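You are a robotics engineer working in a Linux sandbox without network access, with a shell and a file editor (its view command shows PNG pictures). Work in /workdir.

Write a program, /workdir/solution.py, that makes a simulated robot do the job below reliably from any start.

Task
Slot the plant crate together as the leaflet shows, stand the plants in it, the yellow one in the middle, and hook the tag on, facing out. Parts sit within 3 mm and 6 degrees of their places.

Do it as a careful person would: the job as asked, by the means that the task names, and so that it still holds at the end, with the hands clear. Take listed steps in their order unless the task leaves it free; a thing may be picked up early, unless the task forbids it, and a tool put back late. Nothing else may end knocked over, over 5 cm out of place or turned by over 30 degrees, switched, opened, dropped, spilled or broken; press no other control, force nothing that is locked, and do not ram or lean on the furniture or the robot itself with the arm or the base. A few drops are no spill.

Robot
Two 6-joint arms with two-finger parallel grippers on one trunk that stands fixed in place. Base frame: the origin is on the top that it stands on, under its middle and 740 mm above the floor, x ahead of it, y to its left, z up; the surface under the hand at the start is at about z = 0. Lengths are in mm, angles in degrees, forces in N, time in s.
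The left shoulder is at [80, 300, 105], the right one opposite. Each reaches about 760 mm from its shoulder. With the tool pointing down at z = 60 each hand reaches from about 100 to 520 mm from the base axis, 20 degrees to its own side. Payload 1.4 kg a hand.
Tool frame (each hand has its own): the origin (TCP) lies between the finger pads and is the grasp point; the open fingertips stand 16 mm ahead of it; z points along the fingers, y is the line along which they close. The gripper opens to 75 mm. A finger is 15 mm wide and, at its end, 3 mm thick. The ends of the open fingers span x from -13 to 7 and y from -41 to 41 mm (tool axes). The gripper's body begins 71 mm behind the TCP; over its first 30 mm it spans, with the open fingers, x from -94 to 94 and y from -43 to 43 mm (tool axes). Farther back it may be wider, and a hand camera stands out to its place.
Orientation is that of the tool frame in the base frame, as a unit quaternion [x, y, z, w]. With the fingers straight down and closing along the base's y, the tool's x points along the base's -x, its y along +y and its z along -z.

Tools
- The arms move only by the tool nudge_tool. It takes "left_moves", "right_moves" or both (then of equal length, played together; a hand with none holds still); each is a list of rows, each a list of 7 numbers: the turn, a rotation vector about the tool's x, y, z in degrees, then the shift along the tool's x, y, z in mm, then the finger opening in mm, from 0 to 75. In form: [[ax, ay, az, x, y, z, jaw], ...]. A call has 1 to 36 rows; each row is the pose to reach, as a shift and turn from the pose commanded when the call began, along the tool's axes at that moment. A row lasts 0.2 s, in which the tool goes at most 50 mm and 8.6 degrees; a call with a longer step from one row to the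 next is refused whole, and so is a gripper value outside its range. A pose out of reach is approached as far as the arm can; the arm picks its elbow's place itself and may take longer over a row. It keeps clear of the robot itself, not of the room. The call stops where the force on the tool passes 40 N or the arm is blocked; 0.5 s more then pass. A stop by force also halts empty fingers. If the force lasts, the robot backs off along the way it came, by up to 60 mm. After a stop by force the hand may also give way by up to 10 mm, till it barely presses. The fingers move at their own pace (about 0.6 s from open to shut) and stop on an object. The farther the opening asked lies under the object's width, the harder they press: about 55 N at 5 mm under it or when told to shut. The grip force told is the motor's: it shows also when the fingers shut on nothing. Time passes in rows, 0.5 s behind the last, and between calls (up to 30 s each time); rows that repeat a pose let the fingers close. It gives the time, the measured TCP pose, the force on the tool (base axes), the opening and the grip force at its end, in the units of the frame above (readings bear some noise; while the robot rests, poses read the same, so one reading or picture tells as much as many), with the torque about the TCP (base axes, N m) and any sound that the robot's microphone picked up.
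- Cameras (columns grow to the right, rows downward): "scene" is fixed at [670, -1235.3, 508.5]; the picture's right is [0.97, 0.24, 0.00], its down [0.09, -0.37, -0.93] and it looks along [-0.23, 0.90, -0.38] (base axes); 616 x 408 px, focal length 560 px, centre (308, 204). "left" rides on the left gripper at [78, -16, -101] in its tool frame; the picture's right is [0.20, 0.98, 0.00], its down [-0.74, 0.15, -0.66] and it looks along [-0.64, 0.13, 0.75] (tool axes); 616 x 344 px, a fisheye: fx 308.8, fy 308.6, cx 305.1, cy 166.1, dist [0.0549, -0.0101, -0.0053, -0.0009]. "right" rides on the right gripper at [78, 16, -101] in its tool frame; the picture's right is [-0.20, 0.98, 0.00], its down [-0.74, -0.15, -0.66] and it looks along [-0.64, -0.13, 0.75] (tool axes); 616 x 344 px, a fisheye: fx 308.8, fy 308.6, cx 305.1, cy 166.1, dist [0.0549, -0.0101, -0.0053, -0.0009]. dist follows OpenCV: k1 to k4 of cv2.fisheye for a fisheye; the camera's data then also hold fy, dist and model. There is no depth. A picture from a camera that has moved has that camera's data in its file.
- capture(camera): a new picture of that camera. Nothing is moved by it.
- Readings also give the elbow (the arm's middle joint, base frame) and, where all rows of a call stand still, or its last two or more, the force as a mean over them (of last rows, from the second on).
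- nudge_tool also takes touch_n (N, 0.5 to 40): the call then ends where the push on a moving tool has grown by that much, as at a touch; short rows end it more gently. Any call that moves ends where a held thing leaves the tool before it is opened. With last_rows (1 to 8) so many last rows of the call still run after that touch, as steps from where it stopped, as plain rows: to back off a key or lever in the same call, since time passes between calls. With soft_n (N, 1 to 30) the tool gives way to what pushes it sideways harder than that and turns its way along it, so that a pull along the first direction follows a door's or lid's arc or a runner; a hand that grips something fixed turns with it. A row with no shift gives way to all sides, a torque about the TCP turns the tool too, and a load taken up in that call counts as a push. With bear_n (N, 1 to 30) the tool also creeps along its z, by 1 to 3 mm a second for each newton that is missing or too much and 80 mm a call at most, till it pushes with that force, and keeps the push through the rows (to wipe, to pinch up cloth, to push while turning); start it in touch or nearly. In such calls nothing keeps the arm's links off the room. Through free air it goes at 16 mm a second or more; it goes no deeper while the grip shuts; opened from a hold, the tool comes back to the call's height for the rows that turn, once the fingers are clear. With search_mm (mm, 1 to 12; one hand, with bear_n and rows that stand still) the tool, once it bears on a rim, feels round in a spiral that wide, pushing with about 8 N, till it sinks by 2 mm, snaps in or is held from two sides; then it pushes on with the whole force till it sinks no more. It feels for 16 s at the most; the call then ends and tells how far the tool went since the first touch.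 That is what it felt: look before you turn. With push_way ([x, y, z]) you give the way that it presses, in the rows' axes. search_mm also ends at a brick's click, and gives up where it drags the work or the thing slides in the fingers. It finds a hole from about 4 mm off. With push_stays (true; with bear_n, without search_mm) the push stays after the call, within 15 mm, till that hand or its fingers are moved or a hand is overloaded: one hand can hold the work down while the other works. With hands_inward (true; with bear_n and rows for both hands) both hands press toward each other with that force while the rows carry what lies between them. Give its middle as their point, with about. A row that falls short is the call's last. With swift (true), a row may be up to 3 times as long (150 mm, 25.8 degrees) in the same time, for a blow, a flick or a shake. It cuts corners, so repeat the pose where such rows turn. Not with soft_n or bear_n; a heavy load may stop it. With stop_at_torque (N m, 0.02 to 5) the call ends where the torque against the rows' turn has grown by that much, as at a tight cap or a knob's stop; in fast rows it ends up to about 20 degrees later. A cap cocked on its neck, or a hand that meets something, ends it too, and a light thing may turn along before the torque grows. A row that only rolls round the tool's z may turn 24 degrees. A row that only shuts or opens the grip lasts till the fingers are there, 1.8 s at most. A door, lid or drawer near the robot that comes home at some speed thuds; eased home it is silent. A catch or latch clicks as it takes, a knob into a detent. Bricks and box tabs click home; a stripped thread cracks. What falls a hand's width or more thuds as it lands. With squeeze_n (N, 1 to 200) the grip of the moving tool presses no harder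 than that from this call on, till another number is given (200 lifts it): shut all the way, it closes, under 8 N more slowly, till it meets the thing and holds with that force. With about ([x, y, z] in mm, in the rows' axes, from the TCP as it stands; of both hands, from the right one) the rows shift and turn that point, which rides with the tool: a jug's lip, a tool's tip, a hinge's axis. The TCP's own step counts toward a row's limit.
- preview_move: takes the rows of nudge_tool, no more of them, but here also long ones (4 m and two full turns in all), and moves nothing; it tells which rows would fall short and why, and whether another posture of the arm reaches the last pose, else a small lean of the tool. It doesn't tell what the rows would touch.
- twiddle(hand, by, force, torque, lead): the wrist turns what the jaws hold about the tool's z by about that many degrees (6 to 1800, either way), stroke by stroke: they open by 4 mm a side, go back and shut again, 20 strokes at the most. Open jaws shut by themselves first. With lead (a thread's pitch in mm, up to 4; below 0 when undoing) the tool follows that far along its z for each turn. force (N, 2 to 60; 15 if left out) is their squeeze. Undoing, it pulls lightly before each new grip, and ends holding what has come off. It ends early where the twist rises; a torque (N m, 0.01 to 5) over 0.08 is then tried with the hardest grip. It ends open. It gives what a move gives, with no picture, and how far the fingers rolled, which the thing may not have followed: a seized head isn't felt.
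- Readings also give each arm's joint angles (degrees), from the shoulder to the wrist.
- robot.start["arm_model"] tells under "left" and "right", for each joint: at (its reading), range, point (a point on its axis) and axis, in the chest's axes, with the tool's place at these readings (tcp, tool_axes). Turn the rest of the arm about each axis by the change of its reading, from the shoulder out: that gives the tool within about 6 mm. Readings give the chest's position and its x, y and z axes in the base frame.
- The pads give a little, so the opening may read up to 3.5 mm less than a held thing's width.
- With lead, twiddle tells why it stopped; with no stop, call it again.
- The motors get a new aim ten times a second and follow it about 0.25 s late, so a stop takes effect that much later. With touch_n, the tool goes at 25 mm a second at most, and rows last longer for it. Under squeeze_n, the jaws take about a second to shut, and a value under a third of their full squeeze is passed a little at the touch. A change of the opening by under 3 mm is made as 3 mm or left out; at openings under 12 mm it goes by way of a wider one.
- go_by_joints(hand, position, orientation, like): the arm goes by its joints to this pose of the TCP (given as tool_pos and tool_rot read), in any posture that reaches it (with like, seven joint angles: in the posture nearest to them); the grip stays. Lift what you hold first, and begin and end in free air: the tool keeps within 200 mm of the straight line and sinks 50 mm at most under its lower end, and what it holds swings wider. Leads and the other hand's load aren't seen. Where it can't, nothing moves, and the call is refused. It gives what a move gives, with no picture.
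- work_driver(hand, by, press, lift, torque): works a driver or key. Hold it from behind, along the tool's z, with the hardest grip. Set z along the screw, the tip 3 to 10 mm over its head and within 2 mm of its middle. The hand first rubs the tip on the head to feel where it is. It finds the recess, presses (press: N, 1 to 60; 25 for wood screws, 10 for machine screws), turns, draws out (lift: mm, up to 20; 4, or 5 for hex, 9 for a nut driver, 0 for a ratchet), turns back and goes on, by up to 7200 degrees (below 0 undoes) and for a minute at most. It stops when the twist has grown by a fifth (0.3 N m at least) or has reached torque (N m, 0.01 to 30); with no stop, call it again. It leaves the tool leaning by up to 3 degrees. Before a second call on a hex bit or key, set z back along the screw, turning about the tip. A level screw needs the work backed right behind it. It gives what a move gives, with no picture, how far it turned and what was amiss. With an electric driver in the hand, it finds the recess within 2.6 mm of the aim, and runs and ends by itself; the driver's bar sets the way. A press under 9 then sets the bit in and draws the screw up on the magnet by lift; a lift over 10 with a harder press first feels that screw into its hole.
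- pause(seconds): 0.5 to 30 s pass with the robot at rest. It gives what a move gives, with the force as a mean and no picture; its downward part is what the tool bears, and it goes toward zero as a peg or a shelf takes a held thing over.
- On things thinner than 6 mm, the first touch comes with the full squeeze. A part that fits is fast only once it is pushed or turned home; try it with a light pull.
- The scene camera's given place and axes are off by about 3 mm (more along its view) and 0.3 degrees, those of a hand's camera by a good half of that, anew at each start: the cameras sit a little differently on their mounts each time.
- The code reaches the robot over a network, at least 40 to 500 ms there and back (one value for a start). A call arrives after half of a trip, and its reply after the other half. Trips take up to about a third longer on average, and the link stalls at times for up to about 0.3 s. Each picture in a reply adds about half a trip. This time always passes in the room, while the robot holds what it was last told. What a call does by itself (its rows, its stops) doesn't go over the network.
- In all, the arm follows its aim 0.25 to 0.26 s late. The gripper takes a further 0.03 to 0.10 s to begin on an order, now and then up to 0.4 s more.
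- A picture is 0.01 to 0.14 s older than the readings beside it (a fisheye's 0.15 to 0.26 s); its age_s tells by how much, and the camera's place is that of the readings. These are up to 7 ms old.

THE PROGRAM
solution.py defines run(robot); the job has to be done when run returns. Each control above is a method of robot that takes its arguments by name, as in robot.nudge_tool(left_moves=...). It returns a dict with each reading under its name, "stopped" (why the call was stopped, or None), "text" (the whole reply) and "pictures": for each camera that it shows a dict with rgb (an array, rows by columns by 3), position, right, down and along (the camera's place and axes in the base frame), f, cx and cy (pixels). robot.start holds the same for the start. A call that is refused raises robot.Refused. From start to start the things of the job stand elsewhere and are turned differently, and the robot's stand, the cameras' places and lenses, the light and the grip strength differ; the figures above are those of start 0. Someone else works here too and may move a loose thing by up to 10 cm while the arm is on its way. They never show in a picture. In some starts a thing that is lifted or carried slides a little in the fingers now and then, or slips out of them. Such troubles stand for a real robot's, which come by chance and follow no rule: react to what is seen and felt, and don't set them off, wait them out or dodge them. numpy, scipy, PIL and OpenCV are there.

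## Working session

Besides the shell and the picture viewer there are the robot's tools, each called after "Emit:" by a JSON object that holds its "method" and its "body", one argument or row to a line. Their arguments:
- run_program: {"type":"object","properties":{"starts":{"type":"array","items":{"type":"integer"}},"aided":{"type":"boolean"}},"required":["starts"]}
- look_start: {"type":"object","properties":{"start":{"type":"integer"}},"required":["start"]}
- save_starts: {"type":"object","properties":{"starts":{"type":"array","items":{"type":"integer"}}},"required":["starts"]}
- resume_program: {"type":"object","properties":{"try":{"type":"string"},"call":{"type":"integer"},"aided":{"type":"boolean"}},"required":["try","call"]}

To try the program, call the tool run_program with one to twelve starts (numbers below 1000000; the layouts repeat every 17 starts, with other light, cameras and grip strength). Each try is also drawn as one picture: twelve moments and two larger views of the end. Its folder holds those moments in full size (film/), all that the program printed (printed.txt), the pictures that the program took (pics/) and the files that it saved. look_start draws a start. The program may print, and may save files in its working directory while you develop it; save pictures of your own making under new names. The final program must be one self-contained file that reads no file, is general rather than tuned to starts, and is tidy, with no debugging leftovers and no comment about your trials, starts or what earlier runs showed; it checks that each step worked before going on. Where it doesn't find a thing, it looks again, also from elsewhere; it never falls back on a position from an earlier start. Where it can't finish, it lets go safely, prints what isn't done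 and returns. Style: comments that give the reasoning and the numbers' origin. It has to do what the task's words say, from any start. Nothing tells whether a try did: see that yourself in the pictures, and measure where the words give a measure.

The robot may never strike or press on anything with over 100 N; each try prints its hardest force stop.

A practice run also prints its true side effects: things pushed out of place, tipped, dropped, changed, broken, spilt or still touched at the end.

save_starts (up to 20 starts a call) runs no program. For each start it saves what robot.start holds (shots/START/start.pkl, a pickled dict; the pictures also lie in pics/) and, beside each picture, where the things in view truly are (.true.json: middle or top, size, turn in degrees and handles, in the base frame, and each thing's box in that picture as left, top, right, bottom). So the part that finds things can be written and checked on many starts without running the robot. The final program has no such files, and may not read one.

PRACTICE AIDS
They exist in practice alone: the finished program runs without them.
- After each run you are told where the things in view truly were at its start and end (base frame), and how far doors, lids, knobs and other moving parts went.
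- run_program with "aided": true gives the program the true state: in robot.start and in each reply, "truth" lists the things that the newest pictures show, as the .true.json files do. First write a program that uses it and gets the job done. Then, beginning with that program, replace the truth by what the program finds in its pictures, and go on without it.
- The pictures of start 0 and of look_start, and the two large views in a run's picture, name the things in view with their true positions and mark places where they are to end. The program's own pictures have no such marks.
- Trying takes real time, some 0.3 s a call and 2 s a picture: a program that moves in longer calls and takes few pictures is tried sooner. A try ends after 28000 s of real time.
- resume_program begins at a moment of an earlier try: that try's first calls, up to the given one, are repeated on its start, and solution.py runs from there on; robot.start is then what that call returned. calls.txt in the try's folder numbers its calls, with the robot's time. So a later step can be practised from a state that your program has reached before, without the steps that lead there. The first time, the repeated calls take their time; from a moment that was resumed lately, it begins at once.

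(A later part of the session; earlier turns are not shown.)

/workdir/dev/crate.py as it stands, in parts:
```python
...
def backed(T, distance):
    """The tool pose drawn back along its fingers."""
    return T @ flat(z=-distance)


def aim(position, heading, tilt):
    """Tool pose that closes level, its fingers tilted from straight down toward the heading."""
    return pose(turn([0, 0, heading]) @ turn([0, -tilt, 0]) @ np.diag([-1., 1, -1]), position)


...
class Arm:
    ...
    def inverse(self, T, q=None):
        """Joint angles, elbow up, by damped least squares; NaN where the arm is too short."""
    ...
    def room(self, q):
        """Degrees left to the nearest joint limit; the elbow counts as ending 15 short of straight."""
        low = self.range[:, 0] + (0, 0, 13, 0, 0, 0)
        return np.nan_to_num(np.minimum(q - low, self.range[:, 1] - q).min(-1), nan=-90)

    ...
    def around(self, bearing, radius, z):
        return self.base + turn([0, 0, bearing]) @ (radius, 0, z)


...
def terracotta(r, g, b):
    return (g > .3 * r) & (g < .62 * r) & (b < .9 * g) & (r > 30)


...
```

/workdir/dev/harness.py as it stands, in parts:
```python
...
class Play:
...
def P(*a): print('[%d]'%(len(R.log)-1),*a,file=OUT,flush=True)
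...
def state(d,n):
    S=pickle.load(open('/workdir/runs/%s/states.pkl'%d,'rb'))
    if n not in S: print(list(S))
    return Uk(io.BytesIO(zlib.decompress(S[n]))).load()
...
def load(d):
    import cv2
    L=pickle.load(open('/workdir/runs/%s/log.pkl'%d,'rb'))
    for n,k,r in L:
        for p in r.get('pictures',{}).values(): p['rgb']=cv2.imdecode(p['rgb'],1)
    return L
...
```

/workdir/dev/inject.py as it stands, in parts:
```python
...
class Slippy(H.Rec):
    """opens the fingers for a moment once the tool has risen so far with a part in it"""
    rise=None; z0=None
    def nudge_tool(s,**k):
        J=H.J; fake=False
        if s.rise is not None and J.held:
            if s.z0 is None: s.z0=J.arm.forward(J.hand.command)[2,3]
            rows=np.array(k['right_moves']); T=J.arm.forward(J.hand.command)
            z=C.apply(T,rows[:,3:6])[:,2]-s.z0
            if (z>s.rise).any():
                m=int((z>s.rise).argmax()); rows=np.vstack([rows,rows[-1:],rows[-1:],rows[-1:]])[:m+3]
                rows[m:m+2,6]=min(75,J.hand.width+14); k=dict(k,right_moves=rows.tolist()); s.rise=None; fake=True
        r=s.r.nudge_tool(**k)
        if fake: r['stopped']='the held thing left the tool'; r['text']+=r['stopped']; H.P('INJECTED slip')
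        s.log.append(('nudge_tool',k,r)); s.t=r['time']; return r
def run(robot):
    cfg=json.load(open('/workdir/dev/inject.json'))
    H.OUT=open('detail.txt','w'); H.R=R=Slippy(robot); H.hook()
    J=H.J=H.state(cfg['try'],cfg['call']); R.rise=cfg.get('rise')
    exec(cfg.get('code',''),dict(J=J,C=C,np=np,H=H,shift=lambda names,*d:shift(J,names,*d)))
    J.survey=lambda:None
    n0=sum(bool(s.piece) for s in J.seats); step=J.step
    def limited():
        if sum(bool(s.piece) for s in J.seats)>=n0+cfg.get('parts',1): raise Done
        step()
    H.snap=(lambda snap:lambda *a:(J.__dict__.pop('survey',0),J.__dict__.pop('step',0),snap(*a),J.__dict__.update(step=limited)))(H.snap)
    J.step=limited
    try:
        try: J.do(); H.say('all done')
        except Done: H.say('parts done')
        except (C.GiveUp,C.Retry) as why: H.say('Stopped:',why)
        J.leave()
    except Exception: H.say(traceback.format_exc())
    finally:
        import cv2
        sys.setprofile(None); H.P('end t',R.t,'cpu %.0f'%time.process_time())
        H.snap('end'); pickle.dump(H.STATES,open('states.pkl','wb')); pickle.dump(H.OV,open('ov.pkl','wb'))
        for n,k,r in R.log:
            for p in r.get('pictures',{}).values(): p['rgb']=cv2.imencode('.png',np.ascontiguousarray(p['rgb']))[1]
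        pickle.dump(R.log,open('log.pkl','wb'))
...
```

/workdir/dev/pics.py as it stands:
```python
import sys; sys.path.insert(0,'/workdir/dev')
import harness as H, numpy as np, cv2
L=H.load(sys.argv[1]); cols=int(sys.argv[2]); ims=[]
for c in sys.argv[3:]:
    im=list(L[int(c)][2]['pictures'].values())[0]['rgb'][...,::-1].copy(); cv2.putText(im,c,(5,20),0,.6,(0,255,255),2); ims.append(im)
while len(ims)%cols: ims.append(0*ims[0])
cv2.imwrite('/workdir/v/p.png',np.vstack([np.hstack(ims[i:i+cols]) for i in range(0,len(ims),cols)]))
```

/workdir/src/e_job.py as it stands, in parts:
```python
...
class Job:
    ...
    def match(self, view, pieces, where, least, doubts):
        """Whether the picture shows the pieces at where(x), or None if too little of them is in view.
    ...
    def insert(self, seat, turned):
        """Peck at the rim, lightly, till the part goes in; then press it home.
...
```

```bash
cd /workdir; d=$(ls -d runs/* | tail -1); echo $d; grep -v "lag\|ERR" $d/detail.txt | cut -c1-150 | head -70
```

```text
runs/025_start33
[0] TAKE post timber board [ -78. -110.] heading 180 tilt 15 t 0 cpu 1
[2]   see timber board n551 0.58 d4 [ 290.9 -118.9  -37.5] off [-0.   0.8 -0.6 -2.6 -0.7 -0.9] FAIL False
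[2] SAY Trying again: the timber board is not where it was
[2] FIND timber board
[4]   see timber board n433 0.94 d24 [265.4 -85.6 -41.7] off [-0.6  0.6 -1.4 -2.2  0.2 -1.4] 
[4] TAKE post timber board [ -26. -110.] heading -0 tilt 10 t 44.7 cpu 6
[6]   see timber board n932 0.96 d4 [261.3 -87.1 -42.6] off [-0.7  0.5 -0.9 -2.4  0.1 -0.3] 
[9]   see timber board n539 0.96 d0 [261.  -87.2 -42.6] off [-0.7  0.4 -0.9 -2.3  0.1 -0.4] 
[14]   held n123 0.91 d3 [-0.5 -0.   0.2 -0.3 -0.3  0. ] mount [ 1.7 -0.6 -0.2] w 23.3 
[14]  miss [ 0.5  0.1 -0.6 -0.   0.2  0.1] w 23.3
[17]   held n133 0.90 d1 [-0.7 -0.   0.4 -0.5 -0.   0. ] mount [ 1.9 -0.5 -0.5] w 23.3 
[17]   see crate floor n294 0.30 d8 [ 370.7 -229.6  -65. ] off [-0.7  0.2 -0.8 -2.4  0.1 -0.8] FAIL False
[17] SAY Trying again: the crate floor is not where it was
[18] FIND crate floor
[20]   held n133 0.93 d0 [-0.8 -0.   0.5 -0.5  0.1  0. ] mount [ 1.9 -0.5 -0.6] w 23.3 
[20]   see crate floor n180 0.30 d8 [ 370.7 -229.6  -65. ] off [-0.7  0.2 -0.8 -2.4  0.1 -0.8] FAIL False
[20] locate crate floor True [ 421.4 -308.8  -46.2] 0.0 off [-0.7  0.2 -0.8 -2.4  0.1 -0.8]
[20]   see crate floor n346 0.88 d1 [ 421.8 -307.   -46.6] off [-0.7 -0.  -0.8 -2.5 -0.3 -0.4] 
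[22]   held n124 0.93 d0 [-0.6 -0.   0.5 -0.6 -0.2  0. ] mount [ 1.9 -0.6 -0.6] w 23.1 
[22]   see crate floor n221 0.90 d1 [ 419.4 -307.1  -46.4] off [-0.7 -0.6 -0.5 -2.1 -0.5 -0.4] 
[22] INSERT post [112. -45.] turn 0
[24]   held n122 0.89 d0 [-0.5 -0.   0.5 -0.6 -0.2  0. ] mount [ 1.9 -0.7 -0.7] w 23.1 
[24]   see crate floor n39 0.89 d0 [ 420.  -306.9  -46.3] off [-0.8 -0.4 -0.4 -2.  -0.5 -0.4] 
[26]   held n133 0.87 d0 [-0.6 -0.   0.5 -0.6 -0.1  0. ] mount [ 1.9 -0.7 -0.7] w 23.1 
[26]   see crate floor n79 0.94 d1 [ 420.9 -306.4  -46.1] off [-0.8 -0.2 -0.5 -2.2 -0.5 -0.4] 
[28]   held n130 0.89 d0 [-0.7 -0.   0.5 -0.6 -0.   0. ] mount [ 1.9 -0.6 -0.6] w 23.1 
[28]   see crate floor n79 0.94 d0 [ 421.2 -306.3  -46.1] off [-0.8 -0.2 -0.5 -2.2 -0.4 -0.5] 
[30]   held n130 0.87 d0 [-0.7 -0.   0.5 -0.6 -0.1  0. ] mount [ 1.9 -0.6 -0.6] w 23.1 
[30]   see crate floor n78 0.94 d0 [ 421.3 -306.3  -46.1] off [-0.8 -0.2 -0.5 -2.3 -0.4 -0.4] 
[32]   held n121 0.90 d0 [-0.7 -0.   0.5 -0.6  0.   0. ] mount [ 1.9 -0.6 -0.6] w 23.1 
[32]   see crate floor n78 0.94 d0 [ 421.5 -306.3  -46.1] off [-0.8 -0.3 -0.5 -2.3 -0.4 -0.4] 
[34]   held n119 0.91 d0 [-0.6 -0.   0.5 -0.6  0.1  0. ] mount [ 1.9 -0.6 -0.6] w 23.1 
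[34]   see crate floor n79 0.94 d0 [ 421.7 -306.4  -46.1] off [-0.8 -0.3 -0.5 -2.3 -0.4 -0.4] 
[34] HOME
[38]   see crate floor n195 0.94 d0 [ 421.9 -306.3  -46.1] off [-0.8 -0.2 -0.5 -2.4 -0.5 -0.4] 
[38]   refit post n121 0.90 d0 [111.9 -44.9  20.2  -0.3   0.2  90.4] 
[38] SAY parts done
[39] end t 107.1 cpu 18
```

```bash
cd /workdir; python - <<'E'
import glob,re,numpy as np,collections
D=collections.defaultdict(list)
for f in glob.glob('runs/02[14]_*/detail.txt'):
    for l in open(f):
        m=re.match(r'\[(\d+)\]\s+see (.*?) n(\d+) ([\d.]+) d(\d+)',l)
        if m and 'FAIL None' not in l: D[m[2].split()[-1] if 'pink' in m[2] or 'yellow' in m[2] else m[2]].append((int(m[3]),float(m[4]),f[5:16],m[1]))
for k,v in D.items():
    a=np.array([x[:2] for x in v])
    for lo,hi in ((0,60),(60,150),(150,300),(300,9999)):
        s=a[(a[:,0]>=lo)&(a[:,0]<hi),1]
        if len(s): print(k,lo,len(s),np.percentile(s,[0,1,5,50]).round(2))
E
echo '{"try":"024_start33","call":38,"parts":1,"rise":40}' > dev/inject.json
```

```text
timber board 150 57 [0.83 0.84 0.84 0.91]
timber board 300 218 [0.8  0.84 0.87 0.92]
crate floor 0 4 [0.85 0.85 0.86 0.91]
crate floor 60 92 [0.61 0.66 0.81 0.9 ]
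crate floor 150 541 [0.74 0.78 0.82 0.92]
crate floor 300 970 [0.73 0.8  0.84 0.95]
plant 0 10 [0.69 0.69 0.71 0.8 ]
plant 60 206 [0.32 0.76 0.84 0.93]
plant board 60 9 [0.57 0.58 0.62 0.78]
plant board 150 99 [0.75 0.78 0.81 0.92]
plant board 300 1 [0.95 0.95 0.95 0.95]
```

Emit:
{"method": "resume_program", "body": {
  "try": "024_start33",
  "call": 38
}}

```text
start 33: the program ran to its end; ended at 96 s after 42 calls; force stops 0; side effects: none; picture: runs/026_start33/film.png
truly, at the start (base frame, mm): crate floor middle [407.0, -301.0, 10.0], turned -45.0 degrees; grooved corner post middle [110.0, -113.0, 44.0], turned -41.0 degrees; grooved corner post middle [149.0, -148.0, 44.0], turned 49.0 degrees; grooved corner post middle [188.0, -182.0, 44.0], turned 49.0 degrees; grooved corner post middle [228.0, -216.0, 44.0], turned -41.0 degrees; long slat middle [320.0, 8.0, 33.0], turned -41.0 degrees; long slat middle [281.0, -37.0, 33.0], turned -41.0 degrees; end slat middle [185.0, -59.0, 33.0], turned -41.0 degrees; end slat middle [272.0, -135.0, 33.0], turned -41.0 degrees; pink dwarf dianthus middle [585.0, -459.0, 54.0], turned 57.0 degrees; yellow dwarf dianthus middle [697.0, -508.0, 54.0], turned 127.0 degrees; pink dwarf dianthus middle [682.0, -403.0, 54.0], turned -163.0 degrees; chalk tag middle [586.0, -567.0, 34.0], turned -33.0 degrees; crate timber board middle [241.0, -82.0, 10.0], turned -41.0 degrees; crate plant board middle [641.0, -484.0, 24.0], turned -33.0 degrees; plant crate leaflet middle [626.0, -21.0, 133.0], turned -47.0 degrees
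truly, at the end (base frame, mm): crate floor middle [407.0, -301.0, 10.0], turned -45.0 degrees; grooved corner post middle [110.0, -113.0, 44.0], turned -41.0 degrees; grooved corner post middle [149.0, -148.0, 44.0], turned 49.0 degrees; grooved corner post middle [454.0, -411.0, 44.0], turned 44.0 degrees; grooved corner post middle [228.0, -216.0, 44.0], turned -41.0 degrees; long slat middle [320.0, 8.0, 33.0], turned -41.0 degrees; long slat middle [281.0, -37.0, 33.0], turned -41.0 degrees; end slat middle [185.0, -59.0, 33.0], turned -41.0 degrees; end slat middle [272.0, -135.0, 33.0], turned -41.0 degrees; pink dwarf dianthus middle [585.0, -459.0, 54.0], turned 57.0 degrees; yellow dwarf dianthus middle [697.0, -508.0, 54.0], turned 127.0 degrees; pink dwarf dianthus middle [682.0, -403.0, 54.0], turned -163.0 degrees; chalk tag middle [586.0, -567.0, 34.0], turned -33.0 degrees; crate timber board middle [241.0, -82.0, 10.0], turned -41.0 degrees; plant crate leaflet middle [626.0, -21.0, 133.0], turned -47.0 degrees; crate plant board middle [641.0, -484.0, 24.0], turned -33.0 degrees
Trying again: a part has slipped
parts done
```

```bash
cd /workdir; python - <<'E'
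s=open('dev/inject.py').read()
s=s.replace("rise=None; z0=None","rises=(); z0=None\n    rise=property(lambda s:s.rises[0] if s.rises else None)")
s=s.replace("s.rise=None; fake=True","H.P('slip at',s.rises.pop(0)); s.z0=None; fake=True")
s=s.replace("R.rise=cfg.get('rise')","R.rises=cfg.get('rise',[])")
s=s.replace("        J=H.J; fake=False\n","        J=H.J; fake=False\n        if not J.held: s.z0=None\n")
open('dev/inject.py','w').write(s)
E
echo '{"try":"024_start33","call":38,"parts":1,"rise":[10,20,30,55,65,75]}' > dev/inject.json
```

```text
(no output)
```

Emit:
{"method": "resume_program", "body": {
  "try": "024_start33",
  "call": 38
}}

```text
start 33: the program ran to its end; ended at 86 s after 32 calls; force stops 0; side effects: none; picture: runs/027_start33/film.png
truly, at the start (base frame, mm): crate floor middle [407.0, -301.0, 10.0], turned -45.0 degrees; grooved corner post middle [110.0, -113.0, 44.0], turned -41.0 degrees; grooved corner post middle [149.0, -148.0, 44.0], turned 49.0 degrees; grooved corner post middle [188.0, -182.0, 44.0], turned 49.0 degrees; grooved corner post middle [228.0, -216.0, 44.0], turned -41.0 degrees; long slat middle [320.0, 8.0, 33.0], turned -41.0 degrees; long slat middle [281.0, -37.0, 33.0], turned -41.0 degrees; end slat middle [185.0, -59.0, 33.0], turned -41.0 degrees; end slat middle [272.0, -135.0, 33.0], turned -41.0 degrees; pink dwarf dianthus middle [585.0, -459.0, 54.0], turned 57.0 degrees; yellow dwarf dianthus middle [697.0, -508.0, 54.0], turned 127.0 degrees; pink dwarf dianthus middle [682.0, -403.0, 54.0], turned -163.0 degrees; chalk tag middle [586.0, -567.0, 34.0], turned -33.0 degrees; crate timber board middle [241.0, -82.0, 10.0], turned -41.0 degrees; crate plant board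 middle [641.0, -484.0, 24.0], turned -33.0 degrees; plant crate leaflet middle [626.0, -21.0, 133.0], turned -47.0 degrees
truly, at the end (base frame, mm): crate floor middle [407.0, -301.0, 10.0], turned -45.0 degrees; grooved corner post middle [110.0, -113.0, 44.0], turned -41.0 degrees; grooved corner post middle [149.0, -148.0, 44.0], turned 49.0 degrees; grooved corner post middle [134.0, -198.0, 20.0], turned 45.0 degrees; grooved corner post middle [228.0, -216.0, 44.0], turned -41.0 degrees; long slat middle [320.0, 8.0, 33.0], turned -41.0 degrees; long slat middle [281.0, -37.0, 33.0], turned -41.0 degrees; end slat middle [185.0, -59.0, 33.0], turned -41.0 degrees; end slat middle [272.0, -135.0, 33.0], turned -41.0 degrees; pink dwarf dianthus middle [585.0, -459.0, 54.0], turned 57.0 degrees; yellow dwarf dianthus middle [697.0, -508.0, 54.0], turned 127.0 degrees; pink dwarf dianthus middle [682.0, -403.0, 54.0], turned -163.0 degrees; chalk tag middle [586.0, -567.0, 34.0], turned -33.0 degrees; crate timber board middle [241.0, -82.0, 10.0], turned -41.0 degrees; plant crate leaflet middle [626.0, -21.0, 133.0], turned -47.0 degrees; crate plant board middle [641.0, -484.0, 24.0], turned -33.0 degrees
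Trying again: a part has slipped
Trying again: a part has slipped
Trying again: a part has slipped
Stopped: a post has fallen
```

```bash
cd /workdir; d=$(ls -d runs/* | tail -1); echo $d; grep "slip\|SAY\|refit\|TAKE" $d/detail.txt | cut -c1-150 | head -70
```

```text
runs/027_start33
[0] TAKE post timber board [  26. -110.] heading -0 tilt 15 t 0 cpu 1
[8] slip at 10
[8] INJECTED slip
[9] SAY Trying again: a part has slipped
[11] slip at 20
[11] INJECTED slip
[13] slip at 30
[13] INJECTED slip
[14] SAY Trying again: a part has slipped
[17]   refit post n86 0.95 d0 [  26.2 -110.5   20.1    0.     0.    90.4] 
[17] TAKE post timber board [  26.  -110.5] heading -0 tilt 15 t 58.8 cpu 2
[27] slip at 55
[27] INJECTED slip
[28] SAY Trying again: a part has slipped
[31]   refit post n93 0.34 d17 [  26.  -110.5   20.     0.     0.    90. ] FAIL False
[31] SAY Stopped: a post has fallen
```

```bash
cd /workdir; cat > dev/feas3.py <<'E'
import sys; sys.path.insert(0,'/workdir/dev')
import harness as H, crate as C, numpy as np
L=H.load('027_start33'); H.R=H.Play(L); J=H.state('024_start33',38); arm=J.arm
print(arm.range)
for z in (20,55):
  for r in (180,240,300,360,420,480,560,620):
    row=[]
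    for h in (0,30,60,90,120,150,180):
        ts=np.arange(-70,71,5); T=np.array([C.aim(arm.around(-30,r,z),-30+h,t) for t in ts])
        ok=(arm.room(arm.inverse(T))>4)&(arm.room(arm.inverse(C.backed(T,45)))>2)
        row.append('%3d:%8s'%(h,'%d..%d'%(ts[ok].min(),ts[ok].max()) if ok.any() else '-'))
    print(z,r,' '.join(row))
E
python dev/feas3.py; python dev/pics.py 027_start33 2 31; cp v/p.png v/p1.png
```

```text
[[-148.  173.]
 [ -88.  118.]
 [   2.  175.]
 [ -88.   88.]
 [   2.  178.]
 [-118.  118.]]
20 180   0: -30..50  30: -35..60  60: -45..50  90: -70..30 120:  -70..5 150:-70..-30 180:       -
20 240   0: -25..50  30: -25..60  60: -40..60  90: -65..35 120:  -70..5 150:       - 180:       -
20 300   0: -15..60  30: -20..70  60: -30..70  90: -60..40 120:  -70..0 150:       - 180:       -
20 360   0: -10..70  30: -10..70  60: -20..70  90: -55..45 120:  -70..0 150:       - 180:       -
20 420   0:   0..70  30:   0..70  60:  -5..70  90: -40..40 120: -70..-5 150:       - 180:       -
20 480   0:  10..70  30:  10..70  60:  10..70  90:       - 120: -65..-5 150:       - 180:       -
20 560   0:  25..70  30:  25..70  60:  40..70  90:       - 120:-55..-20 150:       - 180:       -
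20 620   0:  40..70  30:  40..70  60:  65..70  90:       - 120:       - 150:       - 180:       -
55 180   0: -20..50  30: -25..65  60: -35..50  90: -55..30 120:  -70..5 150:-70..-30 180:       -
55 240   0: -15..60  30: -20..70  60: -30..60  90: -55..35 120:  -70..5 150:       - 180:       -
55 300   0: -10..65  30: -10..70  60: -20..70  90: -50..40 120:  -70..0 150:       - 180:       -
55 360   0:  -5..70  30:  -5..70  60: -10..70  90: -45..40 120:  -70..0 150:       - 180:       -
55 420   0:   5..70  30:   5..70  60:   0..70  90: -30..30 120: -70..-5 150:       - 180:       -
55 480   0:  15..70  30:  15..70  60:  15..70  90:       - 120: -65..-5 150:       - 180:       -
55 560   0:  25..70  30:  30..70  60:  45..70  90:       - 120:-55..-30 150:       - 180:       -
55 620   0:  40..70  30:  45..70  60:  70..70  90:       - 120:       - 150:       - 180:       -
```

View /workdir/v/p1.png

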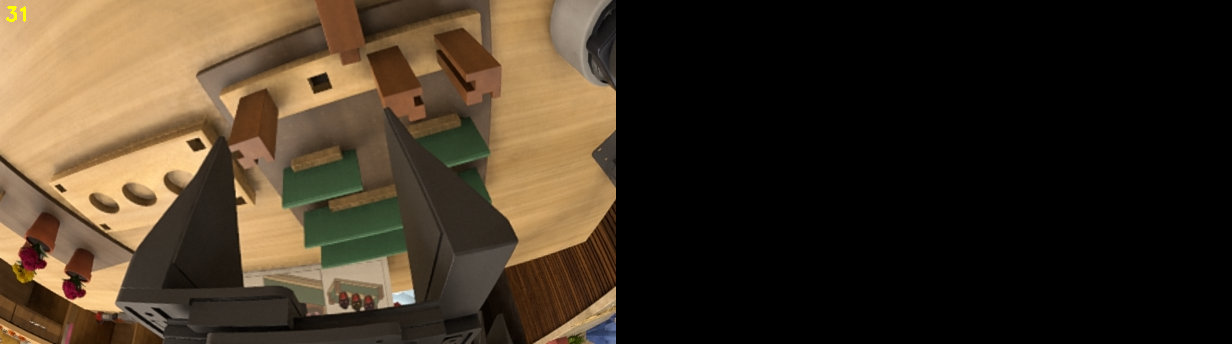

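```bash
cd /workdir; python - <<'E'
import sys,glob,pickle,cv2,numpy as np,re
sys.path.insert(0,'dev'); import crate as C
ims=[]
for d in sorted(glob.glob('runs/02[14]_*'))[:16]:
    L=pickle.load(open(d+'/log.pkl','rb'))
    n=[int(re.match(r'\[(\d+)',l)[1]) for l in open(d+'/detail.txt') if 'see timber' in l][0]
    rgb=cv2.imdecode(L[n][2]['pictures']['right']['rgb'],1); f=cv2.GaussianBlur(rgb.astype(np.float32),(0,0),.6)
    m=C.terracotta(*np.moveaxis(f,-1,0))
    o=rgb.copy(); o[m]=(0,0,255)
    ims.append(np.vstack([cv2.resize(rgb,None,fx=.5,fy=.5,interpolation=cv2.INTER_AREA)[:120],cv2.resize(o,None,fx=.5,fy=.5,interpolation=cv2.INTER_AREA)[:120]]))
cv2.imwrite('v/p.png',np.vstack([np.hstack(ims[k:k+4]) for k in range(0,16,4)])[...,::-1])
E
```

```text
(no output)
```

View /workdir/v/p.png

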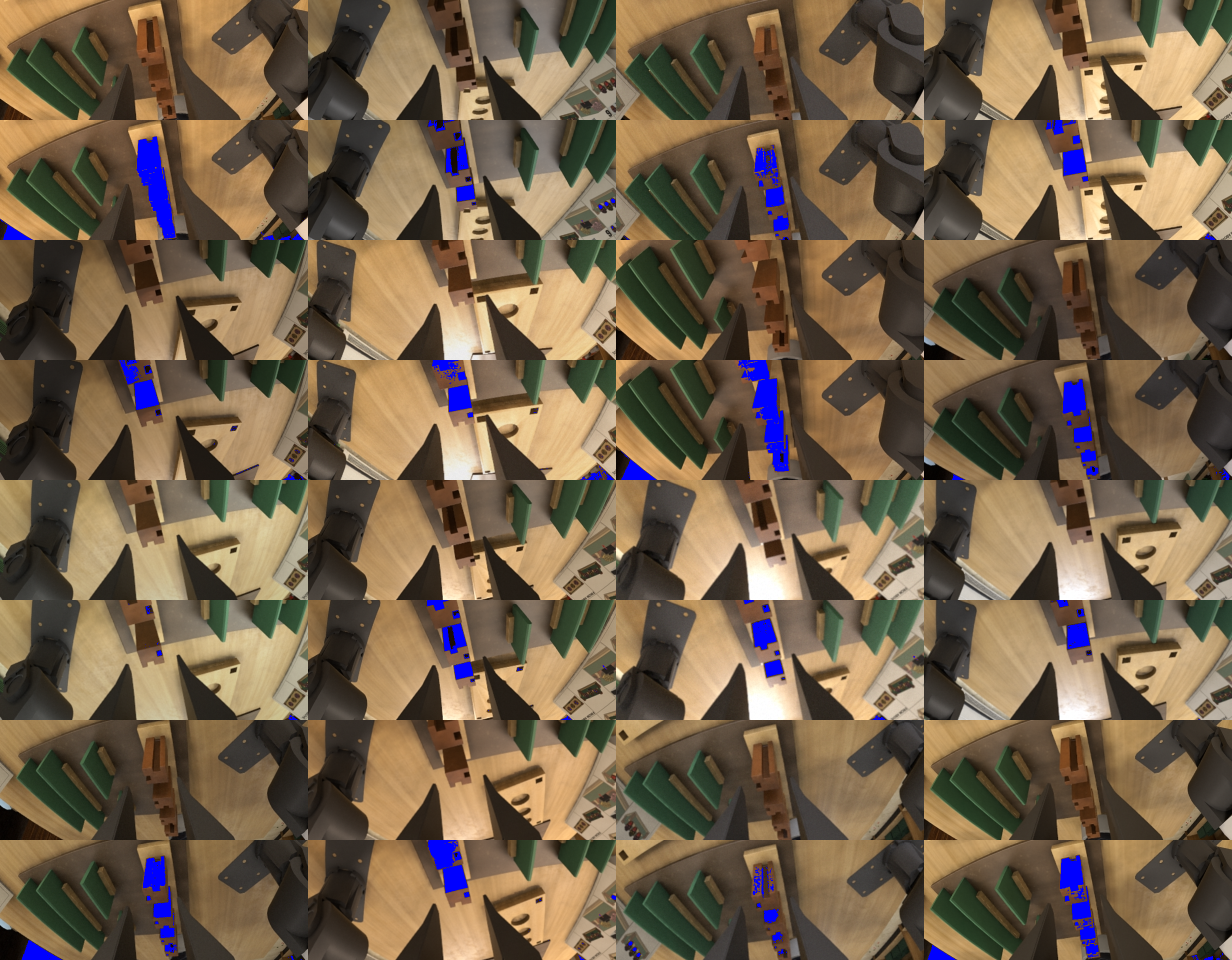

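```bash
cd /workdir; python - <<'E'
import sys,glob,pickle,cv2,numpy as np,re
sys.path.insert(0,'dev'); import crate as C
ims=[]
def reddish(r,g,b):
    ratio=(r+5)/(g+5); return ratio>1.09*np.median(ratio[(r>g)&(g>b)&(g>60)])
for d in sorted(glob.glob('runs/02[14]_*'))[:16]:
    L=pickle.load(open(d+'/log.pkl','rb'))
    n=[int(re.match(r'\[(\d+)',l)[1]) for l in open(d+'/detail.txt') if 'see timber' in l][0]
    rgb=cv2.imdecode(L[n][2]['pictures']['right']['rgb'],1); f=cv2.GaussianBlur(rgb.astype(np.float32),(0,0),.6)
    m=reddish(*np.moveaxis(f,-1,0))
    o=rgb.copy(); o[m]=(0,0,255)
    ims.append(cv2.resize(o,None,fx=.5,fy=.5,interpolation=cv2.INTER_AREA))
cv2.imwrite('v/p.png',np.vstack([np.hstack(ims[k:k+4]) for k in range(0,16,4)])[...,::-1])
E
```

```text
(no output)
```

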